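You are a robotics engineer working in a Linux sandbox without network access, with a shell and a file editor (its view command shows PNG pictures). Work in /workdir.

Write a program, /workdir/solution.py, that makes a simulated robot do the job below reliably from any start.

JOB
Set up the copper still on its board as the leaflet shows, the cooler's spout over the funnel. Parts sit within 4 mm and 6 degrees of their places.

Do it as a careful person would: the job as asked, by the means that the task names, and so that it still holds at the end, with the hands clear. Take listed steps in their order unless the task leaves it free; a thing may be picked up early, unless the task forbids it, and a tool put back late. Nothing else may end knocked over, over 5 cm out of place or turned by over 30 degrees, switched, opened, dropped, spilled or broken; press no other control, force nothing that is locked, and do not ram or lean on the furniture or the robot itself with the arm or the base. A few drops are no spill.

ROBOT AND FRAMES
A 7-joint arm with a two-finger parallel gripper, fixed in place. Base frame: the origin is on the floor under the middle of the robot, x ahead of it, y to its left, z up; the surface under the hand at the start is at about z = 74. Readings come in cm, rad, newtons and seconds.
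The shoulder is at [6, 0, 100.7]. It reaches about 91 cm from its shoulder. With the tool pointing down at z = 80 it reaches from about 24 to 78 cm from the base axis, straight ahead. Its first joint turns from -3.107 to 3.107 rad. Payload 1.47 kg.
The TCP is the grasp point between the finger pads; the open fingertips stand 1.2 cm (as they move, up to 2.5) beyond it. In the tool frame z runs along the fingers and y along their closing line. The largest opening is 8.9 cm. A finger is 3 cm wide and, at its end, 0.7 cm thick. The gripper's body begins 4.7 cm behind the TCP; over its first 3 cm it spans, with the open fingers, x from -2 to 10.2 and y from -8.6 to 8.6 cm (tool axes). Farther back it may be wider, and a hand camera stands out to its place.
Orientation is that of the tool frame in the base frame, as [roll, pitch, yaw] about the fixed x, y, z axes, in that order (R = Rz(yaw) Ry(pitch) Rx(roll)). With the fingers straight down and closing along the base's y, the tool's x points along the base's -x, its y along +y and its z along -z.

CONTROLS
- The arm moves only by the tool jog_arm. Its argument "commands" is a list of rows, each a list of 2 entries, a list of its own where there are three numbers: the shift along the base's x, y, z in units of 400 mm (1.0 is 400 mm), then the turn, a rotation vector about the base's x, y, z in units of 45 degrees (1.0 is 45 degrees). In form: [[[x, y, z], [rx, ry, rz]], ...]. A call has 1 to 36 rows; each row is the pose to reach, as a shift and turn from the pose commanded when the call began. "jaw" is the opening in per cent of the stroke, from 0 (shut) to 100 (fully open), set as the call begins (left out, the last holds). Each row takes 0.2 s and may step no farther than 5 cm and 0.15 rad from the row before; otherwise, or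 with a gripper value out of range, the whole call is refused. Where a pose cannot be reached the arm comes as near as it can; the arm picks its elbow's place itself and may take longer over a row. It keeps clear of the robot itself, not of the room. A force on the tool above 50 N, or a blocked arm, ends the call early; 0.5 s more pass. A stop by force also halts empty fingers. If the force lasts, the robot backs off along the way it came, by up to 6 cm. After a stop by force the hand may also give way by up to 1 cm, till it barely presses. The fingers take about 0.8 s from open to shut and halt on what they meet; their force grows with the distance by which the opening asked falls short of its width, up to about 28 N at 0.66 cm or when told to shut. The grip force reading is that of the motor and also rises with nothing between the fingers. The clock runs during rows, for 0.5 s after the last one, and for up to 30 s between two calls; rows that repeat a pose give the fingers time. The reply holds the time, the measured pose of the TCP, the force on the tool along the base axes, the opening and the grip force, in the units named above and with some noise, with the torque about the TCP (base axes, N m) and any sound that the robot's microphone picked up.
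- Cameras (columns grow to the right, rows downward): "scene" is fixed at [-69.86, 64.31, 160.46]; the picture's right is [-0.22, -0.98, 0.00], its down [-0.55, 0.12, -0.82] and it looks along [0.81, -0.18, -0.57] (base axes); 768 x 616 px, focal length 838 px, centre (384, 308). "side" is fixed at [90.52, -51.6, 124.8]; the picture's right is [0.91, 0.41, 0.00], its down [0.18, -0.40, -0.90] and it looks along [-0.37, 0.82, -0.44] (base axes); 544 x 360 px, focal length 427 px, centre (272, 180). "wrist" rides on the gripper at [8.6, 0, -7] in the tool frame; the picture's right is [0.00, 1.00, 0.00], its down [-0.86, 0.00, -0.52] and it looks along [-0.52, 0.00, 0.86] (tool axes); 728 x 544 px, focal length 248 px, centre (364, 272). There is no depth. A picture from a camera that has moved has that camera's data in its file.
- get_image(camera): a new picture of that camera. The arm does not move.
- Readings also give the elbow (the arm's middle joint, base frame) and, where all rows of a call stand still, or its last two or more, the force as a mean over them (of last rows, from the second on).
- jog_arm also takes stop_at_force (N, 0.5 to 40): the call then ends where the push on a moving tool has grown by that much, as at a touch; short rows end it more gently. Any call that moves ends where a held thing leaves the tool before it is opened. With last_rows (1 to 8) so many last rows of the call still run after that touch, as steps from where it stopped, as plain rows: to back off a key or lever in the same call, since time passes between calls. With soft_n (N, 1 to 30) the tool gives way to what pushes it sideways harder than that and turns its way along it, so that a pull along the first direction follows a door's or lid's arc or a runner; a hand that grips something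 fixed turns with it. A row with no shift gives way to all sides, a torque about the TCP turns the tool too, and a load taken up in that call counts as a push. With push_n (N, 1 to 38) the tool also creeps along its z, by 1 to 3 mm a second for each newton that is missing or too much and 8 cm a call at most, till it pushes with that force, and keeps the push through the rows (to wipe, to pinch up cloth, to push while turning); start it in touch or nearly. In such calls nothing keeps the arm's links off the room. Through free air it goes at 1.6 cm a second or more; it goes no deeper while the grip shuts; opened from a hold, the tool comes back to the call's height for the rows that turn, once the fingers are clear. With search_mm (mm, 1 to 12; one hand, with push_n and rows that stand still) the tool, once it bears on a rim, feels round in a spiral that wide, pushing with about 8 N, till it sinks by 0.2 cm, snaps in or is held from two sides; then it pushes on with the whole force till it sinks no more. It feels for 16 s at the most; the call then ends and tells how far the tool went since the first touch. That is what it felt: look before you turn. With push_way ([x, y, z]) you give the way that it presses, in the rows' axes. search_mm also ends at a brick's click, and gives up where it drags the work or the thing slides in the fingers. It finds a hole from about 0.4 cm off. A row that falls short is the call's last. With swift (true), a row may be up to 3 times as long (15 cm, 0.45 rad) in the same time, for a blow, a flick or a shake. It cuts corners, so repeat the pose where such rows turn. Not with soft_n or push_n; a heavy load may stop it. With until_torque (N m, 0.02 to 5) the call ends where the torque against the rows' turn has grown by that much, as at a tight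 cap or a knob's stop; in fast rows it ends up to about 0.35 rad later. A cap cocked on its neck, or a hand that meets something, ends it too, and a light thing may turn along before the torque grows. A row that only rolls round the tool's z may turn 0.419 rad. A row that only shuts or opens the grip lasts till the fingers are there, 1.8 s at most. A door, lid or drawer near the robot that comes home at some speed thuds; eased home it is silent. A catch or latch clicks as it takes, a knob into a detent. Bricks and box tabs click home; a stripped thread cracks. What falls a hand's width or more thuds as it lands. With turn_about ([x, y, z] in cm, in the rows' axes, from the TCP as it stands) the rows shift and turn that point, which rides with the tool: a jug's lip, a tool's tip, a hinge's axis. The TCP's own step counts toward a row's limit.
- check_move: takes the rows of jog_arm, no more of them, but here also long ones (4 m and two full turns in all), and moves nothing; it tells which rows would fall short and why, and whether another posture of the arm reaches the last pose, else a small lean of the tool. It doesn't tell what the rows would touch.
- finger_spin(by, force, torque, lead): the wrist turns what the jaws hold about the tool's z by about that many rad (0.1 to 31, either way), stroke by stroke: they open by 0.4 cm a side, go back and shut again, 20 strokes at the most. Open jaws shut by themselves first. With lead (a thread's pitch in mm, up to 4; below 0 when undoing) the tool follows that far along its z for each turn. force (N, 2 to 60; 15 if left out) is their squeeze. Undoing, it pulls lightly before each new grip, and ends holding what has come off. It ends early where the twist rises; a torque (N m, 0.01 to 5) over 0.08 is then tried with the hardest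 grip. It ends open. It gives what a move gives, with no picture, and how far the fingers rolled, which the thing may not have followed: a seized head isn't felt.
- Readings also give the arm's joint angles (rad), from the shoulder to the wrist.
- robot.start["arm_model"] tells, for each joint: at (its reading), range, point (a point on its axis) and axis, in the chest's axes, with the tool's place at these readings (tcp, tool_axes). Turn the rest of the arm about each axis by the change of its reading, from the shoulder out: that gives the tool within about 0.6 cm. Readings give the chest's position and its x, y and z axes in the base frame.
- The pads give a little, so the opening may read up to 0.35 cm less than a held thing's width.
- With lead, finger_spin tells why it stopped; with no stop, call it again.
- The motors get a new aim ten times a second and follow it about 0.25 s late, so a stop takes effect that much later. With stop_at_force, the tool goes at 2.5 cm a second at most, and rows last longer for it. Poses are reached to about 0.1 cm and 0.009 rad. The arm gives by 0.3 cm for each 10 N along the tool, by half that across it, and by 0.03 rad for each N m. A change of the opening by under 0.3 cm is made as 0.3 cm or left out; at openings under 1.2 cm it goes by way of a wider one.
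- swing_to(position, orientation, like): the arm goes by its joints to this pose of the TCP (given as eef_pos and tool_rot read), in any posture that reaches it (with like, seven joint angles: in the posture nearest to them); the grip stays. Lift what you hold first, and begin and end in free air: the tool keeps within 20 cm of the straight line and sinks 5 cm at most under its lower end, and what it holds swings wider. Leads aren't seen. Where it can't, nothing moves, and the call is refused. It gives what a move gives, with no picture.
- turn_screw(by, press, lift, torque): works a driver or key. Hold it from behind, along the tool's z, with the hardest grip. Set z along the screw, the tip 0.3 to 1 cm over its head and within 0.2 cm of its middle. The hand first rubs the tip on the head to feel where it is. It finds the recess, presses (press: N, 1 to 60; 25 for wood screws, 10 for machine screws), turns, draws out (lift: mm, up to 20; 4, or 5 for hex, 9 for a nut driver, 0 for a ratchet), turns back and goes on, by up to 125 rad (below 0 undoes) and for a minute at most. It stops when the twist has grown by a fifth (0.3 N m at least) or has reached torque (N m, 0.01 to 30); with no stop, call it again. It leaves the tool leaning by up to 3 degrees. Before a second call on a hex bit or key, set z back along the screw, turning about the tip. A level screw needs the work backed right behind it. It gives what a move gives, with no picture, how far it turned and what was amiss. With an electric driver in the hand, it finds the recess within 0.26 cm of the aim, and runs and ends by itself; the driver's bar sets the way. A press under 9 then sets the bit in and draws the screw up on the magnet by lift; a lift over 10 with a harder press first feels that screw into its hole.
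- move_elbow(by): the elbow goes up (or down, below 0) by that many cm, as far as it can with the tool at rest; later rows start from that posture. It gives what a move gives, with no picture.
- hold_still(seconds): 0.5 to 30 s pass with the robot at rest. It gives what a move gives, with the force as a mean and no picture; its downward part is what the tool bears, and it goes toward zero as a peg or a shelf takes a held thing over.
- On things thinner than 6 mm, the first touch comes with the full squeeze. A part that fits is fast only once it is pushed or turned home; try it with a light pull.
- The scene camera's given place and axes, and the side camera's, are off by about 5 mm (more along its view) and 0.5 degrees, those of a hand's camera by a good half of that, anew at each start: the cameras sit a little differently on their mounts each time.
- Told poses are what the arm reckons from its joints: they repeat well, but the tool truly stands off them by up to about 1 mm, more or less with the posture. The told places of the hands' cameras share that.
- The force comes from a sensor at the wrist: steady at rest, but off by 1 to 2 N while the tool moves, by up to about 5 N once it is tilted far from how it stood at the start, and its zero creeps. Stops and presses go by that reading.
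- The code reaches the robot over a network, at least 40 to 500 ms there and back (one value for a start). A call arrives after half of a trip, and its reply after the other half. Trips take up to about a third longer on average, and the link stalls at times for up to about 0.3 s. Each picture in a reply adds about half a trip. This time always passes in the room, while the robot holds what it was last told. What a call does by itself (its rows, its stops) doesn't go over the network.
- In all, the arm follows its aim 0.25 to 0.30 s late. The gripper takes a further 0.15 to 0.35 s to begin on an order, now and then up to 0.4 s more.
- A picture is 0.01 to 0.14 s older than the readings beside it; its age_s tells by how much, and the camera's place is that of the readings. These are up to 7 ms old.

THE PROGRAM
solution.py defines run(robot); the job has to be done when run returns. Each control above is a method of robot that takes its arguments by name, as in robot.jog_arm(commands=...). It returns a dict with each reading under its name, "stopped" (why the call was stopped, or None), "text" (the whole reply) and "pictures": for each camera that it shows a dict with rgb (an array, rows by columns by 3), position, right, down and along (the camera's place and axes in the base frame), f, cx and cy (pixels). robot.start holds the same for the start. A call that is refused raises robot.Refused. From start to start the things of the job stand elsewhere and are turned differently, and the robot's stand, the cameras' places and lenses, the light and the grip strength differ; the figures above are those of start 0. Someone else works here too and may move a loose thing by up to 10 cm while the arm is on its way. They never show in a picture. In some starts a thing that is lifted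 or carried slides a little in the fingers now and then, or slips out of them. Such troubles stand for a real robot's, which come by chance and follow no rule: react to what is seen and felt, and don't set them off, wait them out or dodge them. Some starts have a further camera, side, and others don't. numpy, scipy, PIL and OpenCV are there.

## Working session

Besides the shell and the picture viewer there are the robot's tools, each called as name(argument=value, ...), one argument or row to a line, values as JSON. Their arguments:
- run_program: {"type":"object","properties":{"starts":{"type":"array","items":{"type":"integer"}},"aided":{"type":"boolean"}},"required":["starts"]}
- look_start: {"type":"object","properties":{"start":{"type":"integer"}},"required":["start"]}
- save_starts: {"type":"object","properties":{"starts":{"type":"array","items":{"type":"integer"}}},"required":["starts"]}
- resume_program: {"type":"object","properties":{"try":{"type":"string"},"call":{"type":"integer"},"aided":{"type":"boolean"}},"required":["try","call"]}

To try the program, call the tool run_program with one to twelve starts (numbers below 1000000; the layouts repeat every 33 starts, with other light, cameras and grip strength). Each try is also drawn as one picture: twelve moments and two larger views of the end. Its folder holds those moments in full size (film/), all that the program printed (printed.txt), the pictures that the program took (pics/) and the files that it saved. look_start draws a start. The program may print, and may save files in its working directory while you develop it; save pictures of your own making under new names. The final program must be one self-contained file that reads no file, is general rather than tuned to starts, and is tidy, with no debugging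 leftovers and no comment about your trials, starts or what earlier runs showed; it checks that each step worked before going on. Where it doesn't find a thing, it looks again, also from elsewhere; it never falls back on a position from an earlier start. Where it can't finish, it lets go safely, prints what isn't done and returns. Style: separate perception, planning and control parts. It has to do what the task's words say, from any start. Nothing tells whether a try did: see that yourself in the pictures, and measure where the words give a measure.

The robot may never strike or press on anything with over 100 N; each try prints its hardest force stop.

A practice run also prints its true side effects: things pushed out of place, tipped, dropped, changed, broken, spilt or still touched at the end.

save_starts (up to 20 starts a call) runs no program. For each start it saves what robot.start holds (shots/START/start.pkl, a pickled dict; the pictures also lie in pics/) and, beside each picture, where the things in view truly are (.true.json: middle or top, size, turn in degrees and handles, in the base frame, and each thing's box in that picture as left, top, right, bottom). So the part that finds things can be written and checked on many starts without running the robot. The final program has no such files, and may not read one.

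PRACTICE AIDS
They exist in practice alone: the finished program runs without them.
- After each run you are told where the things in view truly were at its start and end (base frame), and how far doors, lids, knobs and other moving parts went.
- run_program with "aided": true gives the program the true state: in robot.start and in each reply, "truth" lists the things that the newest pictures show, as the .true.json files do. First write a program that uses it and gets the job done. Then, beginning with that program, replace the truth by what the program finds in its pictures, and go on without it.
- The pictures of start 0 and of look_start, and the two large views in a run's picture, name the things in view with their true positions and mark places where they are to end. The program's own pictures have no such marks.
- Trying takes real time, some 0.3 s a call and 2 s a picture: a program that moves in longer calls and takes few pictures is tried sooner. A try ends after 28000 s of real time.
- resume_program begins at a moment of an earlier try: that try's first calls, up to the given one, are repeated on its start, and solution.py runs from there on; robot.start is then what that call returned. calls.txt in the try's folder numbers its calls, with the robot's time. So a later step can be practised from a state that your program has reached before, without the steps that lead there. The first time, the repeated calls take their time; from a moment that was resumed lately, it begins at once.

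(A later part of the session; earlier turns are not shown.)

run_program(
  starts=[169,164,157,150],
  aided=true,
)

```text
start 169: the program ran to its end; ended at 807 s after 363 calls; force stops 0; side effects: al gauge is still touched; picture: runs/021_start169/film.png
truly, at the start (base frame, cm): still board middle [67.4, 38.1, 75.1], turned 134.0 degrees; spirit burner middle [55.5, 12.2, 76.1], turned 146.0 degrees; wick holder middle [56.9, 24.4, 75.7], turned -149.0 degrees; iron stand middle [43.6, 58.0, 77.9], turned -74.0 degrees; clay heat dish middle [25.7, 54.5, 75.0], turned -43.0 degrees; still pot middle [22.8, 36.0, 78.2], turned 52.0 degrees; herb column middle [42.1, 35.3, 76.9], turned 175.0 degrees; lavender basket middle [49.3, 3.7, 77.0], turned 150.0 degrees; onion helmet middle [62.6, 18.3, 77.7], turned 136.0 degrees; collecting flask middle [45.6, 26.0, 76.8], turned 78.0 degrees; enamel funnel middle [41.5, 13.8, 75.9], turned 31.0 degrees; cooler pedestal middle [90.0, 16.5, 78.6], turned 129.0 degrees; cooler bucket middle [71.3, 10.0, 78.3], turned -131.0 degrees; cooling coil middle [62.3, -0.4, 79.8], turned -19.0 degrees; swan neck pipe middle [83.6, -2.7, 80.1], turned -135.0 degrees; dial thermometer middle [36.1, 42.3, 75.7], turned -150.0 degrees
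truly, at the end (base frame, cm): still board middle [67.4, 38.1, 75.1], turned 134.0 degrees; spirit burner middle [76.0, 29.1, 77.7], turned 160.0 degrees; wick holder middle [76.0, 29.1, 80.1], turned -27.0 degrees; iron stand middle [76.0, 29.2, 79.5], turned -47.0 degrees; clay heat dish middle [76.0, 29.1, 83.8], turned -148.0 degrees; still pot middle [76.1, 29.1, 88.0], turned 21.0 degrees; herb column middle [76.1, 29.1, 93.9], turned 154.0 degrees; lavender basket middle [76.2, 29.2, 95.6], turned -180.0 degrees; onion helmet middle [76.1, 29.2, 99.3], turned 150.0 degrees; collecting flask middle [56.6, 49.4, 78.4], turned 92.0 degrees; enamel funnel middle [56.6, 49.5, 81.6], turned 20.0 degrees; cooler pedestal middle [62.6, 43.2, 80.2], turned 158.0 degrees; cooler bucket middle [61.0, 44.8, 88.5], turned 135.0 degrees; cooling coil middle [62.7, 43.3, 91.1], turned 25.0 degrees; swan neck pipe middle [69.5, 36.2, 101.4], turned 133.0 degrees; dial thermometer middle [36.5, 38.8, 132.0], turned -155.0 degrees
t found no way there; nothing moved). [call 288 pic 75]
Setback: the robot refused a move (it found no way there; nothing moved). [call 291 pic 75]
Setback: the robot refused a move (it found no way there; nothing moved). [call 294 pic 75]
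Setback: the robot refused a move (it found no way there; nothing moved). [call 297 pic 75]
Setback: the robot refused a move (it found no way there; nothing moved). [call 300 pic 75]
Setback: the robot refused a move (it found no way there; nothing moved). [call 303 pic 75]
Setback: the robot refused a move (it found no way there; nothing moved). [call 306 pic 75]
Setback: the robot refused a move (it found no way there; nothing moved). [call 309 pic 75]
Setback: the robot refused a move (it found no way there; nothing moved). [call 312 pic 75]
Setback: the robot refused a move (it found no way there; nothing moved). [call 315 pic 75]
Setback: the robot refused a move (it found no way there; nothing moved). [call 318 pic 75]
Setback: the robot refused a move (it found no way there; nothing moved). [call 321 pic 75]
Setback: the robot refused a move (it found no way there; nothing moved). [call 324 pic 75]
Setback: the robot refused a move (it found no way there; nothing moved). [call 327 pic 75]
Setback: the robot refused a move (it found no way there; nothing moved). [call 330 pic 75]
Setback: the robot refused a move (it found no way there; nothing moved). [call 333 pic 75]
Setback: the robot refused a move (it found no way there; nothing moved). [call 336 pic 75]
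Setback: the robot refused a move (it found no way there; nothing moved). [call 339 pic 75]
Setback: the robot refused a move (it found no way there; nothing moved). [call 342 pic 75]
Setback: the robot refused a move (it found no way there; nothing moved). [call 345 pic 75]
Setback: the robot refused a move (it found no way there; nothing moved). [call 348 pic 75]
Setback: the robot refused a move (it found no way there; nothing moved). [call 351 pic 75]
Setback: the robot refused a move (it found no way there; nothing moved). [call 354 pic 75]
Setback: the robot refused a move (it found no way there; nothing moved). [call 357 pic 75]
Setback: the robot refused a move (it found no way there; nothing moved). [call 360 pic 75]
The hand could not be taken clear: the robot refused a move (it found no way there; nothing moved). [call 363 pic 75]
Stopped: too much went wrong. [call 363 pic 75]
Not done: thermometer. [call 363 pic 75]
real 1343s [call 363 pic 75]

start 164: the program ran to its end; ended at 625 s after 223 calls; force stops 0; side effects: none; picture: runs/021_start164/film.png
truly, at the start (base frame, cm): still board middle [63.3, -34.8, 75.1], turned 88.0 degrees; spirit burner middle [35.9, -13.0, 76.1], turned -44.0 degrees; wick holder middle [48.5, -9.9, 75.7], turned 21.0 degrees; iron stand middle [63.7, 5.0, 77.9], turned -50.0 degrees; clay heat dish middle [39.4, 15.6, 75.0], turned -95.0 degrees; still pot middle [37.5, -1.7, 78.2], turned -89.0 degrees; herb column middle [37.8, -24.4, 76.9], turned -63.0 degrees; lavender basket middle [50.0, -30.9, 77.0], turned 139.0 degrees; onion helmet middle [31.6, -38.9, 77.7], turned -54.0 degrees; collecting flask middle [33.0, -51.2, 76.8], turned -102.0 degrees; enamel funnel middle [46.7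, -42.9, 75.9], turned -75.0 degrees; cooler pedestal middle [65.7, -64.4, 78.6], turned 126.0 degrees; cooler bucket middle [45.4, -58.9, 78.3], turned -86.0 degrees; cooling coil middle [33.8, -60.6, 79.8], turned -176.0 degrees; swan neck pipe middle [47.2, -71.0, 80.1], turned 180.0 degrees; dial thermometer middle [49.3, -20.6, 75.7], turned 87.0 degrees
truly, at the end (base frame, cm): still board middle [63.3, -34.8, 75.1], turned 88.0 degrees; spirit burner middle [63.0, -47.4, 77.7], turned -135.0 degrees; wick holder middle [63.1, -47.4, 80.1], turned -145.0 degrees; iron stand middle [63.0, -47.3, 79.5], turned -2.0 degrees; clay heat dish middle [62.9, -47.4, 83.8], turned 99.0 degrees; still pot middle [62.9, -47.3, 88.0], turned -78.0 degrees; herb column middle [63.0, -47.3, 93.9], turned -79.0 degrees; lavender basket middle [62.9, -47.4, 95.6], turned 122.0 degrees; onion helmet middle [63.0, -47.4, 99.3], turned -41.0 degrees; collecting flask middle [63.7, -19.1, 78.4], turned -74.0 degrees; enamel funnel middle [63.7, -19.1, 81.6], turned -40.0 degrees; cooler pedestal middle [63.6, -27.8, 80.2], turned 138.0 degrees; cooler bucket middle [63.5, -25.6, 88.5], turned 90.0 degrees; cooling coil middle [63.5, -27.8, 91.1], turned -147.0 degrees; swan neck pipe middle [63.2, -37.6, 101.4], turned 88.0 degrees; dial thermometer middle [62.9, -47.4, 106.5], turned 131.0 degrees
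aside pedestal [call 20 pic 8]
Setback: the fingers missed the dish. [call 71 pic 21]
The still is set up. [call 223 pic 64]
real 983s [call 223 pic 64]

start 157: the program ran to its end; ended at 542 s after 219 calls; force stops 0; side effects: none; picture: runs/021_start157/film.png
truly, at the start (base frame, cm): still board middle [23.2, 56.3, 75.1], turned 1.0 degrees; spirit burner middle [-8.2, 58.5, 76.1], turned -68.0 degrees; wick holder middle [-1.4, 58.7, 75.7], turned 147.0 degrees; iron stand middle [-1.0, 71.8, 77.9], turned -89.0 degrees; clay heat dish middle [-22.0, 62.4, 75.0], turned 82.0 degrees; still pot middle [3.9, 36.3, 78.2], turned -17.0 degrees; herb column middle [20.9, 42.5, 76.9], turned 13.0 degrees; lavender basket middle [17.4, 69.2, 77.0], turned 152.0 degrees; onion helmet middle [43.6, 35.1, 77.7], turned -123.0 degrees; collecting flask middle [33.0, 34.3, 76.8], turned 37.0 degrees; enamel funnel middle [32.4, 41.7, 75.9], turned 89.0 degrees; cooler pedestal middle [52.1, 66.1, 78.6], turned -175.0 degrees; cooler bucket middle [53.9, 49.2, 78.3], turned 0.0 degrees; cooling coil middle [55.8, 36.0, 79.8], turned 73.0 degrees; swan neck pipe middle [66.0, 47.3, 80.1], turned -90.0 degrees; dial thermometer middle [24.7, 35.4, 75.7], turned -93.0 degrees
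truly, at the end (base frame, cm): still board middle [23.2, 56.3, 75.1], turned 1.0 degrees; spirit burner middle [10.7, 56.1, 77.7], turned -81.0 degrees; wick holder middle [10.7, 56.1, 80.1], turned 104.0 degrees; iron stand middle [10.7, 56.0, 79.5], turned -89.0 degrees; clay heat dish middle [10.7, 56.0, 83.8], turned 85.0 degrees; still pot middle [10.7, 56.1, 88.0], turned -10.0 degrees; herb column middle [10.7, 56.0, 93.9], turned 29.0 degrees; lavender basket middle [10.7, 56.0, 95.6], turned 108.0 degrees; onion helmet middle [10.8, 56.0, 99.3], turned -76.0 degrees; collecting flask middle [38.9, 56.8, 78.4], turned 53.0 degrees; enamel funnel middle [38.9, 56.8, 81.6], turned 89.0 degrees; cooler pedestal middle [30.3, 56.5, 80.2], turned -173.0 degrees; cooler bucket middle [32.6, 56.6, 88.5], turned 2.0 degrees; cooling coil middle [30.3, 56.6, 91.1], turned 106.0 degrees; swan neck pipe middle [20.6, 56.4, 101.4], turned 2.0 degrees; dial thermometer middle [10.8, 56.0, 106.5], turned -62.0 degrees
jam wick 1.05 [call 38 pic 13]
jam pot 0.32 [call 78 pic 24]
The still is set up. [call 219 pic 68]
real 921s [call 219 pic 68]

start 150: the program ran to its end; ended at 729 s after 316 calls; force stops 0; side effects: none; picture: runs/021_start150/film.png
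truly, at the start (base frame, cm): still board middle [55.1, -32.1, 75.1], turned -94.0 degrees; spirit burner middle [39.7, -17.1, 76.1], turned 1.0 degrees; wick holder middle [49.8, 1.9, 75.7], turned -72.0 degrees; iron stand middle [68.0, -1.5, 77.9], turned -92.0 degrees; clay heat dish middle [55.3, 18.4, 75.0], turned -168.0 degrees; still pot middle [37.4, -4.3, 78.2], turned -86.0 degrees; herb column middle [39.9, -24.6, 76.9], turned -88.0 degrees; lavender basket middle [33.3, -63.2, 77.0], turned 102.0 degrees; onion helmet middle [39.9, -46.3, 77.7], turned -97.0 degrees; collecting flask middle [30.4, -45.0, 76.8], turned -114.0 degrees; enamel funnel middle [41.2, -35.0, 75.9], turned -173.0 degrees; cooler pedestal middle [58.2, -59.3, 78.6], turned 155.0 degrees; cooler bucket middle [45.3, -61.1, 78.3], turned -88.0 degrees; cooling coil middle [30.3, -72.8, 79.8], turned 112.0 degrees; swan neck pipe middle [47.2, -76.0, 80.1], turned 180.0 degrees; dial thermometer middle [32.7, -29.0, 76.1], turned -90.0 degrees
truly, at the end (base frame, cm): still board middle [55.1, -32.1, 75.1], turned -94.0 degrees; spirit burner middle [56.0, -19.6, 77.7], turned 72.0 degrees; wick holder middle [56.0, -19.6, 80.1], turned -105.0 degrees; iron stand middle [56.0, -19.6, 79.5], turned 176.0 degrees; clay heat dish middle [56.0, -19.5, 83.8], turned 144.0 degrees; still pot middle [55.9, -19.5, 88.0], turned -89.0 degrees; herb column middle [55.8, -19.5, 93.9], turned -76.0 degrees; lavender basket middle [55.7, -19.5, 95.6], turned 147.0 degrees; onion helmet middle [55.8, -19.5, 99.3], turned -60.0 degrees; collecting flask middle [54.0, -47.7, 78.4], turned -103.0 degrees; enamel funnel middle [54.1, -47.7, 81.6], turned -176.0 degrees; cooler pedestal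 middle [54.6, -39.0, 80.2], turned 166.0 degrees; cooler bucket middle [54.5, -41.3, 88.5], turned -93.0 degrees; cooling coil middle [54.5, -38.9, 91.1], turned 153.0 degrees; swan neck pipe middle [55.2, -29.3, 101.4], turned -94.0 degrees; dial thermometer middle [55.9, -19.5, 106.5], turned -64.0 degrees
Setback: the arm did not get through (stopped in row 5: the held thing left the tool; the commanded pose is now the measured one). [call 94 pic 29]
Setback: the fingers missed the helmet. [call 118 pic 36]
Setback: the pipe does not hang as it should. [call 209 pic 65]
jam pipe 0.85 [call 234 pic 73]
jam pipe 0.80 [call 238 pic 74]
jam pipe 0.66 [call 241 pic 74]
jam pipe 0.77 [call 244 pic 74]
jam pipe 0.79 [call 247 pic 74]
jam pipe 0.77 [call 250 pic 74]
jam pipe 0.81 [call 253 pic 74]
jam pipe 0.78 [call 256 pic 74]
jam pipe 0.90 [call 260 pic 75]
jam thermometer 0.67 [call 279 pic 80]
jam thermometer 0.60 [call 283 pic 81]
jam thermometer 0.63 [call 286 pic 81]
jam thermometer 0.68 [call 289 pic 81]
jam thermometer 0.75 [call 292 pic 81]
jam thermometer 0.69 [call 295 pic 81]
jam thermometer 0.66 [call 298 pic 81]
jam thermometer 0.62 [call 301 pic 81]
The still is set up. [call 316 pic 86]
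real 1349s [call 316 pic 86]
```

```bash
cd /workdir; awk '/== pipe/,0' runs/021_start169/log.txt | cut -c1-230 | head -60
```

```text
== pipe call 231 1042s tilt 47 [-0.04 77.74 84.96  0.77  0.28 -0.77] [  0.52  72.77 106.25  -1.38   0.28  -0.77] q3 0.6
  call 232 jog_arm {'jaw': 40.5} -> [81.27 -7.37 89.65] F [0.4 0.2 0.6] open 3.6 0.0  q [-0.58  1.17  0.7   0.82  0.19  1.1  -1.13]
 [pic 71 call 233 1050s]
  follow pipe sc 1.08 sup 0.85 n 189 moved [-0.02  0.02  0.  ] 0.3deg err [-0.05  0.09 -0.06] lean 0.0/0 dyaw 0.2
  call 234 jog_arm {'stop_at_force': 4.0} -> [83.65 -2.79 85.  ] F [0.  0.  0.7] open 3.6 0.1 
  call 235 jog_arm {'jaw': 0.0} -> [83.65 -2.79 85.01] F [0.  0.2 1. ] open 1.22 26.3  q [-0.45  1.31  0.69  0.68  0.18  1.06 -1.11]
 [pic 72 call 238 1070s]
  in_hand pipe sc 0.73 sup 0.73 n 102 moved [-0.04 -0.05  0.  ] 0.4deg err [-0.05 -0.03  0.02] lean 0.5/0 dyaw 0.2
  settle helmet sc 0.72 sup 0.72 n 65 moved [ 0.02 -0.02  0.  ] 0.0deg err [-0.02 -0.01 -0.03] lean 0.0/0
  settle coil sc 0.00 sup 0.00 n 0 moved [0. 0. 0.] 0.0deg err [-0.09  0.06 -0.02] lean 0.0/0
  call 239 jog_arm {'stop_at_force': 3.0} -> [ 69.21  36.08 106.3 ] F [0.3 0.  1.1] open 1.22 25.9 stopped in row 19: the force on the tool changed by as much 
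  touch short 0.02 [ 0.05 -0.04  0.02]
  call 240 jog_arm {'jaw': 40.5} -> [ 69.21  36.08 106.3 ] F [0.6 0.2 0.4] open 3.64 0.1  q [ 1.1   0.79 -0.7   1.06 -0.32  1.08  1.63]
 [pic 73 call 242 1088s]
  at_seat pipe sc 0.97 sup 0.81 n 187 moved [-0. -0.  0.] 0.4deg err [-0.11 -0.02 -0.07] lean 0.0/0 dyaw 0.3
  PLACED pipe misfit 0.15 [ 0.02 -0.22 -0.  ] TRUE [-0.08 -0.19  0.05] 0
== thermometer call 242 1092s tilt 38 [ 0.95 51.5  78.17  0.1  -0.   -0.66] [  0.39  75.56 108.89  -0.15   0.    -0.66] q3 -0.7
  call 243 jog_arm {'jaw': 63.1} -> [33.74 38.2  83.77] F [ 0.4 -0.2  0.9] open 5.64 0.1  q [ 3.03 -0.25 -2.03  2.71  0.37 -0.38 -0.53]
 [pic 74 call 244 1101s]
  follow thermometer sc 1.14 sup 0.94 n 103 moved [-0.04 -0.01  0.  ] 0.0deg err [-0.11 -0.08  0.05] lean 0.0/0
  call 245 jog_arm {'stop_at_force': 4.0} -> [35.76 41.99 78.16] F [0.3 0.  0.9] open 5.64 0.0 
  call 246 jog_arm {'jaw': 0.0} -> [35.81 41.97 78.15] F [ 0.2 -0.1  0.6] open 3.16 26.1  q [ 3.06 -1.15 -1.8   2.36  0.97 -0.96 -1.6 ]
!! Setback: there is no free way for the thermometer. [call 247 pic 75]
  call 248 jog_arm {'jaw': 0.0} -> [35.79 41.94 81.12] F [ 0.2 -0.1  0.5] open 3.16 26.3  q [ 3.03 -1.07 -1.73  2.35  1.09 -0.94 -1.64]
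  call 249 jog_arm {'stop_at_force': 8.0} -> [35.8  42.   99.06] F [ 0.3 -0.1  0.3] open 3.16 25.9 
  call 250 jog_arm {'stop_at_force': 8.0} -> [ 35.8   41.89 117.06] F [0.4 0.3 1.1] open 3.16 25.5 
  call 251 jog_arm {'stop_at_force': 8.0} -> [ 35.91  41.88 117.82] F [ 0.7 -0.1  0.9] open 3.16 25.8  out of reach, approached as far as the arm can: row 3 (row 3: joint 1 at its end (1 is at the shoulder); short by 0.7 cm and 0.
!! Setback: the robot refused a move (it found no way there; nothing moved). [call 252 pic 75]
  call 253 jog_arm {'jaw': 0.0} -> [ 35.86  41.91 117.83] F [0.3 0.1 0.5] open 3.16 25.4  q [ 3.06 -0.48 -1.52  1.33  2.39 -1.18 -2.74]
  call 254 jog_arm {'stop_at_force': 8.0} -> [ 35.78  41.84 118.36] F [0.  0.1 0.6] open 3.16 25.6  out of reach, approached as far as the arm can: row 2 (row 2: joint 1 at its end (1 is at the shoulder); short by 0.4 cm and 0.0 r
!! Setback: the robot refused a move (it found no way there; nothing moved). [call 255 pic 75]
  call 256 jog_arm {'jaw': 0.0} -> [ 35.88  41.81 118.37] F [0.1 0.1 0.3] open 3.16 25.8  q [ 3.05 -0.46 -1.54  1.31  2.43 -1.17 -2.77]
  call 257 jog_arm {'stop_at_force': 8.0} -> [ 35.91  41.72 118.85] F [ 0.3 -0.1  0.5] open 3.16 25.9  out of reach, approached as far as the arm can: row 2 (row 2: joint 1 at its end (1 is at the shoulder); short by 0.4 cm and 0.
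!! Setback: the robot refused a move (it found no way there; nothing moved). [call 258 pic 75]
  call 259 jog_arm {'jaw': 0.0} -> [ 35.9   41.73 118.84] F [ 0.1 -0.1  0.3] open 3.16 26.1  q [ 3.07 -0.46 -1.55  1.29  2.42 -1.19 -2.77]
  call 260 jog_arm {'stop_at_force': 8.0} -> [ 35.98  41.63 119.4 ] F [ 0.2 -0.1  0.5] open 3.16 26.0  out of reach, approached as far as the arm can: row 2 (row 2: joint 1 at its end (1 is at the shoulder); short by 0.4 cm and 0.
!! Setback: the robot refused a move (it found no way there; nothing moved). [call 261 pic 75]
  call 262 jog_arm {'jaw': 0.0} -> [ 35.97  41.64 119.41] F [0.2 0.  0.5] open 3.16 26.4  q [ 3.06 -0.46 -1.54  1.28  2.42 -1.19 -2.77]
  call 263 jog_arm {'stop_at_force': 8.0} -> [ 36.03  41.56 119.96] F [ 0.3 -0.1  0.5] open 3.16 26.3  out of reach, approached as far as the arm can: row 2 (row 2: joint 1 at its end (1 is at the shoulder); short by 0.4 cm and 0.
!! Setback: the robot refused a move (it found no way there; nothing moved). [call 264 pic 75]
  call 265 jog_arm {'jaw': 0.0} -> [ 36.02  41.58 119.94] F [0.2 0.2 0.4] open 3.16 25.8  q [ 3.06 -0.46 -1.53  1.26  2.42 -1.2  -2.77]
  call 266 jog_arm {'stop_at_force': 8.0} -> [ 36.01  41.47 120.46] F [0.3 0.  0.6] open 3.16 25.9  out of reach, approached as far as the arm can: row 2 (row 2: joint 1 at its end (1 is at the shoulder); short by 0.4 cm and 0.0 r
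!! Setback: the robot refused a move (it found no way there; nothing moved). [call 267 pic 75]
  call 268 jog_arm {'jaw': 0.0} -> [ 36.03  41.46 120.45] F [0.3 0.2 0.6] open 3.16 25.8  q [ 3.05 -0.45 -1.52  1.26  2.42 -1.2  -2.77]
  call 269 jog_arm {'stop_at_force': 8.0} -> [ 36.1   41.37 120.98] F [0.4 0.  0.3] open 3.16 25.8  out of reach, approached as far as the arm can: row 2 (row 2: joint 1 at its end (1 is at the shoulder); short by 0.4 cm and 0.0 r
!! Setback: the robot refused a move (it found no way there; nothing moved). [call 270 pic 75]
  call 271 jog_arm {'jaw': 0.0} -> [ 36.1   41.37 120.98] F [0.3 0.  0.4] open 3.16 26.0  q [ 3.05 -0.44 -1.54  1.25  2.45 -1.19 -2.8 ]
  call 272 jog_arm {'stop_at_force': 8.0} -> [ 36.19  41.3  121.48] F [0.2 0.1 0.4] open 3.16 25.9  out of reach, approached as far as the arm can: row 2 (row 2: joint 1 at its end (1 is at the shoulder); short by 0.4 cm and 0.017
!! Setback: the robot refused a move (it found no way there; nothing moved). [call 273 pic 75]
  call 274 jog_arm {'jaw': 0.0} -> [ 36.17  41.3  121.48] F [0.3 0.1 0.3] open 3.16 25.7  q [ 3.07 -0.45 -1.55  1.22  2.44 -1.22 -2.8 ]
  call 275 jog_arm {'stop_at_force': 8.0} -> [ 36.12  41.19 122.1 ] F [0.2 0.  0.4] open 3.16 25.8  out of reach, approached as far as the arm can: row 2 (row 2: joint 1 at its end (1 is at the shoulder); short by 0.4 cm and 0.017
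!! Setback: the robot refused a move (it found no way there; nothing moved). [call 276 pic 75]
  call 277 jog_arm {'jaw': 0.0} -> [ 36.12  41.19 122.08] F [ 0.4 -0.1  0.3] open 3.16 26.0  q [ 3.06 -0.44 -1.54  1.21  2.44 -1.22 -2.79]
  call 278 jog_arm {'stop_at_force': 8.0} -> [ 36.25  41.12 122.63] F [0.1 0.3 0.4] open 3.16 25.7  out of reach, approached as far as the arm can: row 2 (row 2: joint 1 at its end (1 is at the shoulder); short by 0.4 cm and 0.017
!! Setback: the robot refused a move (it found no way there; nothing moved). [call 279 pic 75]
  call 280 jog_arm {'jaw': 0.0} -> [ 36.2   41.13 122.66] F [0.3 0.1 0.5] open 3.16 25.4  q [ 3.08 -0.44 -1.54  1.19  2.43 -1.23 -2.8 ]
  call 281 jog_arm {'stop_at_force': 8.0} -> [ 36.26  41.03 123.3 ] F [0.  0.1 0.6] open 3.16 25.8  out of reach, approached as far as the arm can: row 2 (row 2: joint 1 at its end (1 is at the shoulder); short by 0.4 cm and 0.017
!! Setback: the robot refused a move (it found no way there; nothing moved). [call 282 pic 75]
  call 283 jog_arm {'jaw': 0.0} -> [ 36.24  41.04 123.27] F [0.  0.2 0.4] open 3.16 25.4  q [ 3.06 -0.42 -1.56  1.18  2.47 -1.21 -2.82]
  call 284 jog_arm {'stop_at_force': 8.0} -> [ 36.27  40.82 123.9 ] F [0.1 0.2 0.4] open 3.16 26.0  out of reach, approached as far as the arm can: row 2 (row 2: joint 1 at its end (1 is at the shoulder); short by 0.4 cm and 0.017
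```

```bash
cd /workdir; awk '/== pipe/,0' runs/021_start150/log.txt | grep -v "^ \[pic" | cut -c1-170 | sed 's/stopped in row \([0-9]*\).*/stop \1/' | head -130
```

```text
== pipe call 198 813s tilt 46 [-1.06 86.   85.12  0.96 -0.77 -0.21] [ -0.53  56.32 106.4    1.93  -0.77  -0.21] q3 -0.2
  call 199 jog_arm {'jaw': 40.5} -> [ 47.3  -70.11  89.93] F [-0.6 -0.6 -0.6] open 3.63 0.0  q [-0.81  0.93 -0.32  1.22 -0.31  0.31 -0.55]
  follow pipe sc 1.03 sup 0.84 n 211 moved [-0.17 -0.    0.01] 0.3deg err [ 0.22  0.25 -0.02] lean 0.0/0 dyaw 0.2
  call 201 jog_arm {'stop_at_force': 4.0} -> [ 47.85 -74.97  85.15] F [-0.6 -0.8 -0.5] open 3.63 0.0 
  call 202 jog_arm {'jaw': 0.0} -> [ 47.86 -74.96  85.14] F [-0.2 -0.9 -0.5] open 1.25 27.9  q [-0.93  1.25 -0.25  0.76 -0.26  0.43 -0.63]
  in_hand pipe sc 0.45 sup 0.45 n 108 moved [ 0.79  0.14 -1.08] 2.0deg err [ 0.97  0.37 -0.99] lean 2.0/1 dyaw 0.6
  settle helmet sc 0.72 sup 0.72 n 119 moved [0.03 0.15 0.  ] 0.0deg err [0.06 0.29 0.01] lean 0.0/0
  settle coil sc 0.43 sup 0.43 n 21 moved [ 0.01 -0.    0.  ] 0.0deg err [0.08 0.14 0.01] lean 0.0/0
  in_hand pipe sc 0.47 sup 0.47 n 102 moved [-0.11  0.17 -0.41] 3.5deg err [ 0.26  0.31 -0.35] lean 1.2/1 dyaw 1.0
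  settle helmet sc 0.83 sup 0.83 n 101 moved [0.01 0.   0.  ] 0.0deg err [0.06 0.29 0.01] lean 0.0/0
  settle coil sc 0.46 sup 0.46 n 39 moved [0.01 0.   0.  ] 0.0deg err [0.08 0.14 0.01] lean 0.0/0
  in_hand pipe sc 0.31 sup 0.31 n 99 moved [-0.34  0.09 -0.  ] 2.1deg err [-0.11  0.27  0.14] lean 1.3/2 dyaw 1.0
!! Setback: the pipe does not hang as it should. [call 209 pic 65]
  call 210 jog_arm {'jaw': 0.0} -> [ 53.98 -28.65 109.97] F [-0.5 -0.4 -2.3] open 1.21 28.1  q [-1.35 -0.17  0.61  2.08  1.02  0.8  -2.72]
  in_hand pipe sc 0.55 sup 0.55 n 102 moved [ 0.18  0.07 -0.32] 2.7deg err [ 0.3   0.07 -0.3 ] lean 0.9/2 dyaw -0.1
  call 213 jog_arm {'stop_at_force': 3.0} -> [ 47.96 -74.51  85.96] F [-0.8 -1.9 -2.2] open 1.25 28.1 stop 15
  call 214 jog_arm {'stop_at_force': 3.0} -> [ 47.97 -74.53  85.22] F [-0.4 -1.6 -0.7] open 1.25 27.7 stop 12
  touch short -0.19 [-0.09 -0.03 -0.19]
  call 215 jog_arm {'jaw': 40.5} -> [ 47.98 -74.51  85.27] F [-0.3 -0.7 -0.5] open 3.59 0.0  q [-0.87  1.22 -0.34  0.86 -0.22  0.34 -0.61]
  at_seat pipe sc 0.83 sup 0.64 n 204 moved [-0.    0.06  0.  ] 0.1deg err [ 0.29  0.34 -0.03] lean 0.0/0 dyaw 0.3
  PLACED pipe misfit 0.23 [ 46.89  -4.84 -21.29] TRUE [ 47.09  -4.72 -21.25] 0
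  check coil sc 0.43 sup 0.49 n 252 moved [-0.   -0.03  0.01] 0.0deg err [0.08 0.11 0.02] lean 0.0/0
== pipe call 223 908s tilt 46 [-1.06 85.92 85.11  0.96 -0.77 -0.21] [ -0.53  56.3  106.4    1.93  -0.77  -0.21] q3 -0.7
  call 224 jog_arm {'jaw': 40.5} -> [ 47.23 -70.03  89.99] F [ 0.  -0.2 -0.7] open 3.59 0.0  q [-0.77  0.93 -0.37  1.23 -0.23  0.3  -0.59]
  follow pipe sc 0.83 sup 0.64 n 206 moved [ 0.   -0.09 -0.  ] 0.1deg err [ 0.29  0.25 -0.03] lean 0.0/0 dyaw 0.5
  call 226 jog_arm {'stop_at_force': 4.0} -> [ 48.06 -74.94  85.13] F [-0.3 -0.4 -0.5] open 3.59 0.1 
  call 227 jog_arm {'jaw': 0.0} -> [ 48.07 -74.93  85.12] F [-0.3 -0.3 -0.6] open 1.21 27.5  q [-0.9   1.26 -0.31  0.75 -0.19  0.43 -0.65]
  in_hand pipe sc 0.43 sup 0.43 n 103 moved [ 0.44  0.17 -0.52] 1.0deg err [ 0.61  0.46 -0.37] lean 1.0/2 dyaw -0.2
  settle helmet sc 0.74 sup 0.74 n 117 moved [0.02 0.01 0.  ] 0.0deg err [0.08 0.3  0.01] lean 0.0/0
  settle coil sc 0.30 sup 0.30 n 20 moved [0. 0. 0.] 0.0deg err [0.08 0.14 0.01] lean 0.0/0
  in_hand pipe sc 0.42 sup 0.42 n 101 moved [ 0.43  0.16 -0.51] 1.0deg err [ 0.56  0.48 -0.36] lean 0.3/1 dyaw 0.2
  settle helmet sc 0.80 sup 0.80 n 109 moved [-0.02 -0.01  0.  ] 0.0deg err [0.06 0.29 0.01] lean 0.0/0
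  settle coil sc 0.48 sup 0.48 n 31 moved [-0.01 -0.01  0.  ] 0.0deg err [0.08 0.14 0.01] lean 0.0/0
  call 233 jog_arm {'stop_at_force': 3.0} -> [ 53.95 -28.64 107.74] F [-0.1 -0.5 -0.1] open 1.21 28.5 stop 12
  call 234 jog_arm {'stop_at_force': 3.0} -> [ 53.98 -28.62 107.76] F [ 0.1 -0.5  0.4] open 1.25 28.5 stop 4
  touch short 0.85 [ 0.04 -0.02  0.85]
!! jam pipe 0.85 [call 234 pic 73]
  in_hand pipe sc 0.45 sup 0.45 n 103 moved [ 0.33  0.16 -0.55] 1.5deg err [ 0.54  0.42 -0.42] lean 1.0/2 dyaw 0.3
  settle helmet sc 0.76 sup 0.76 n 108 moved [0.   0.01 0.  ] 0.0deg err [0.06 0.29 0.01] lean 0.0/0
  settle coil sc 0.32 sup 0.32 n 25 moved [-0.  0. -0.] 0.0deg err [0.08 0.14 0.01] lean 0.0/0
  call 237 jog_arm {'stop_at_force': 3.0} -> [ 53.79 -28.68 107.74] F [ 0.2 -0.2 -0.5] open 1.21 27.9 stop 11
  call 238 jog_arm {'stop_at_force': 3.0} -> [ 53.78 -28.69 107.74] F [ 0.1 -0.4  0. ] open 1.21 28.2 stop 5
  touch short 0.80 [-0.09 -0.09  0.8 ]
!! jam pipe 0.80 [call 238 pic 74]
  call 240 jog_arm {'stop_at_force': 3.0} -> [ 54.08 -28.45 107.61] F [-0.1 -0.1 -0.5] open 1.21 28.1 stop 7
  call 241 jog_arm {'stop_at_force': 3.0} -> [ 54.07 -28.43 107.6 ] F [ 0.9  0.2 -0.5] open 1.21 28.1 stop 5
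  touch short 0.66 [0.01 0.06 0.66]
!! jam pipe 0.66 [call 241 pic 74]
  call 243 jog_arm {'stop_at_force': 3.0} -> [ 53.9  -28.39 107.71] F [-0.2 -0.5 -0.4] open 1.21 28.3 stop 6
  call 244 jog_arm {'stop_at_force': 3.0} -> [ 53.86 -28.39 107.71] F [-0.2 -0.4 -0.2] open 1.21 28.3 stop 4
  touch short 0.77 [-0.01 -0.01  0.77]
!! jam pipe 0.77 [call 244 pic 74]
  call 246 jog_arm {'stop_at_force': 3.0} -> [ 53.7  -28.49 107.72] F [ 0.  -0.3 -0.6] open 1.21 28.1 stop 7
  call 247 jog_arm {'stop_at_force': 3.0} -> [ 53.71 -28.47 107.73] F [-0.3 -0.6 -0.1] open 1.21 28.0 stop 4
  touch short 0.79 [0.03 0.02 0.79]
!! jam pipe 0.79 [call 247 pic 74]
  call 249 jog_arm {'stop_at_force': 3.0} -> [ 53.7  -28.78 107.71] F [-0.1 -0.1 -0.5] open 1.21 27.8 stop 6
  call 250 jog_arm {'stop_at_force': 3.0} -> [ 53.69 -28.78 107.71] F [-0.2 -0.6  0. ] open 1.21 27.6 stop 5
  touch short 0.77 [ 0.01 -0.07  0.77]
!! jam pipe 0.77 [call 250 pic 74]
  call 252 jog_arm {'stop_at_force': 3.0} -> [ 53.91 -28.81 107.75] F [ 0.1 -0.6 -0.2] open 1.21 27.8 stop 7
  call 253 jog_arm {'stop_at_force': 3.0} -> [ 53.9  -28.82 107.75] F [ 0.2 -0.6  0. ] open 1.21 27.5 stop 4
  touch short 0.81 [ 0.03 -0.    0.81]
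!! jam pipe 0.81 [call 253 pic 74]
  call 255 jog_arm {'stop_at_force': 3.0} -> [ 54.03 -28.73 107.72] F [-0.2 -0.5 -0.4] open 1.21 27.8 stop 7
  call 256 jog_arm {'stop_at_force': 3.0} -> [ 54.03 -28.73 107.72] F [-0.1 -0.5 -0.2] open 1.21 27.7 stop 4
  touch short 0.78 [-0.03 -0.02  0.78]
!! jam pipe 0.78 [call 256 pic 74]
  in_hand pipe sc 0.45 sup 0.45 n 101 moved [ 0.26  0.18 -0.45] 1.4deg err [ 0.54  0.43 -0.36] lean 0.3/1 dyaw -0.8
  settle helmet sc 0.77 sup 0.77 n 108 moved [-0.04 -0.03 -0.  ] 0.0deg err [0.02 0.26 0.01] lean 0.0/0
  settle coil sc 0.54 sup 0.54 n 26 moved [ 0. -0.  0.] 0.0deg err [0.08 0.13 0.01] lean 0.0/0
  call 259 jog_arm {'stop_at_force': 3.0} -> [ 53.91 -28.65 107.78] F [-0.3 -0.4 -1.5] open 1.21 27.9 stop 12
  call 260 jog_arm {'stop_at_force': 3.0} -> [ 53.91 -28.67 107.75] F [ 0.2 -0.9 -0.2] open 1.21 28.3 stop 4
  touch short 0.90 [-0.05 -0.06  0.9 ]
!! jam pipe 0.90 [call 260 pic 75]
  call 262 jog_arm {'stop_at_force': 3.0} -> [ 54.41 -28.39 106.56] F [ 0.2 -0.7  0.1] open 1.21 28.3 stop 18
  touch short -0.29 [ 0.09  0.01 -0.29]
  call 263 jog_arm {'jaw': 40.5} -> [ 54.34 -28.34 106.55] F [-0.3 -0.8 -0.3] open 3.59 0.1  q [-1.09 -0.1   0.4   2.11  0.95  0.72 -2.71]
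  at_seat pipe sc 1.00 sup 0.77 n 204 moved [-0.37 -0.16  0.  ] 0.4deg err [ 0.17  0.26 -0.04] lean 0.0/0 dyaw 0.8
  PLACED pipe misfit 0.24 [-0.11 -0.03  0.  ] TRUE [-0.04 -0.2   0.05] 0
== thermometer call 265 1083s tilt 0 [-0.83 39.33 78.96  0.04 -0.    0.  ] [ -0.37  53.43 109.31   0.05  -0.    -0.  ] q3 0.3
  call 266 jog_arm {'jaw': 63.1} -> [ 32.59 -28.91  86.01] F [ 0.1 -0.3  0.1] open 5.62 0.1  q [-2.13 -0.33  1.29  2.46  0.44  0.82 -0.38]
  follow thermometer sc 0.87 sup 0.75 n 116 moved [0.21 0.13 0.  ] 0.0deg err [0.09 0.15 0.06] lean 0.0/0
  call 268 jog_arm {'stop_at_force': 4.0} -> [ 32.71 -28.91  78.98] F [-0.4 -0.1  0.1] open 5.62 0.1 
  call 269 jog_arm {'jaw': 0.0} -> [ 32.72 -28.9   78.99] F [-0.2 -0.3  0.6] open 3.12 27.8  q [-2.71 -0.29  1.93  2.5   0.49  0.59 -0.4 ]
  in_hand thermometer sc 0.46 sup 0.46 n 92 moved [ 0.38 -0.17  0.54] 0.0deg err [0.34 0.02 0.57] lean 0.3/0
  check pipe sc 0.44 sup 0.36 n 243 moved [-0.03 -0.04  0.  ] 0.6deg err [ 0.14  0.22 -0.04] lean 0.0/0 dyaw 0.2
  settle pipe sc 0.32 sup 0.32 n 241 moved [-0.03  0.   -0.  ] 0.3deg err [ 0.14  0.26 -0.04] lean 0.0/0 dyaw 0.5
  in_hand thermometer sc 0.37 sup 0.37 n 93 moved [-0.11  0.    0.02] 0.2deg err [-0.2   0.26  0.07] lean 0.5/0
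  check pipe sc 0.42 sup 0.34 n 240 moved [-0.03 -0.07 -0.  ] 0.7deg err [ 0.15  0.19 -0.04] lean 0.0/0 dyaw 0.1
  settle pipe sc 0.34 sup 0.34 n 241 moved [-0.01 -0.02 -0.  ] 0.3deg err [ 0.16  0.24 -0.04] lean 0.0/0 dyaw 0.5
  in_hand thermometer sc 0.47 sup 0.47 n 94 moved [ 0.39 -0.17  0.56] 0.1deg err [0.33 0.08 0.63] lean 0.3/0
  check pipe sc 0.45 sup 0.38 n 242 moved [-0.06 -0.08  0.  ] 0.7deg err [ 0.11  0.18 -0.04] lean 0.0/0 dyaw 0.1
  settle pipe sc 0.34 sup 0.34 n 241 moved [-0.05 -0.    0.  ] 0.3deg err [ 0.13  0.26 -0.04] lean 0.0/0 dyaw 0.5
  call 278 jog_arm {'stop_at_force': 3.0} -> [ 55.44 -19.25 109.43] F [ 0.7 -0.4 -0.1] open 3.08 27.5 stop 14
  call 279 jog_arm {'stop_at_force': 3.0} -> [ 55.44 -19.22 109.44] F [ 0.6 -1.   0.3] open 3.08 28.0 stop 4
  touch short 0.67 [ 0.07 -0.    0.67]
!! jam thermometer 0.67 [call 279 pic 80]
  in_hand thermometer sc 0.46 sup 0.46 n 93 moved [ 0.4  -0.17  0.55] 0.0deg err [0.36 0.07 0.56] lean 0.2/0
  check pipe sc 0.48 sup 0.41 n 240 moved [-0.04 -0.07 -0.  ] 0.4deg err [ 0.13  0.09 -0.04] lean 0.0/0 dyaw -0.6
  settle pipe sc 0.38 sup 0.38 n 240 moved [-0.03 -0.03  0.  ] 0.2deg err [ 0.14  0.13 -0.04] lean 0.0/0 dyaw -0.4
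  call 282 jog_arm {'stop_at_force': 3.0} -> [ 55.49 -19.24 109.38] F [ 0.8 -0.4  0.2] open 3.08 27.3 stop 14
  call 283 jog_arm {'stop_at_force': 3.0} -> [ 55.48 -19.23 109.38] F [ 0.6 -0.3  0.4] open 3.08 28.0 stop 4
  touch short 0.60 [ 0.1  -0.01  0.6 ]
!! jam thermometer 0.60 [call 283 pic 81]
  call 285 jog_arm {'stop_at_force': 3.0} -> [ 55.61 -19.17 109.41] F [-0.8 -0.3  0.1] open 3.08 27.9 stop 6
  call 286 jog_arm {'stop_at_force': 3.0} -> [ 55.6  -19.17 109.41] F [-0.1 -0.2  0.2] open 3.08 28.2 stop 4
  touch short 0.63 [ 0.03 -0.06  0.63]
!! jam thermometer 0.63 [call 286 pic 81]
  call 288 jog_arm {'stop_at_force': 3.0} -> [ 55.37 -19.   109.46] F [ 0.6 -1.   0.1] open 3.08 28.0 stop 6
  call 289 jog_arm {'stop_at_force': 3.0} -> [ 55.36 -18.98 109.46] F [ 0.8 -1.2  0.2] open 3.08 27.5 stop 4
  touch short 0.68 [-0.02  0.02  0.68]
!! jam thermometer 0.68 [call 289 pic 81]
  call 291 jog_arm {'stop_at_force': 3.0} -> [ 55.3  -19.09 109.56] F [ 0.  -0.7 -0.1] open 3.08 27.7 stop 6
  call 292 jog_arm {'stop_at_force': 3.0} -> [ 55.25 -19.09 109.53] F [ 0.4 -0.6 -0.2] open 3.08 27.7 stop 4
  touch short 0.75 [0.06 0.02 0.75]
!! jam thermometer 0.75 [call 292 pic 81]
  call 294 jog_arm {'stop_at_force': 3.0} -> [ 55.21 -19.31 109.53] F [ 0.5  0.2 -0.5] open 3.08 27.9 stop 7
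  call 295 jog_arm {'stop_at_force': 3.0} -> [ 55.25 -19.27 109.47] F [0.7 0.2 0. ] open 3.08 28.2 stop 4
  touch short 0.69 [0.06 0.06 0.69]
!! jam thermometer 0.69 [call 295 pic 81]
  call 297 jog_arm {'stop_at_force': 3.0} -> [ 55.4  -19.39 109.43] F [0.5 0.7 0. ] open 3.08 27.7 stop 7
  call 298 jog_arm {'stop_at_force': 3.0} -> [ 55.42 -19.4  109.44] F [0.6 0.4 0.5] open 3.08 27.9 stop 4
  touch short 0.66 [0.04 0.04 0.66]
!! jam thermometer 0.66 [call 298 pic 81]
  call 300 jog_arm {'stop_at_force': 3.0} -> [ 55.51 -19.33 109.4 ] F [-0.6 -0.2  0. ] open 3.08 28.0 stop 7
  call 301 jog_arm {'stop_at_force': 3.0} -> [ 55.51 -19.32 109.4 ] F [-0.6 -0.5  0.2] open 3.08 28.3 stop 4
  touch short 0.62 [-0.06  0.01  0.62]
!! jam thermometer 0.62 [call 301 pic 81]
  in_hand thermometer sc 0.35 sup 0.35 n 93 moved [-0.11  0.01  0.02] 0.2deg err [-0.16  0.3   0.12] lean 0.6/0
```

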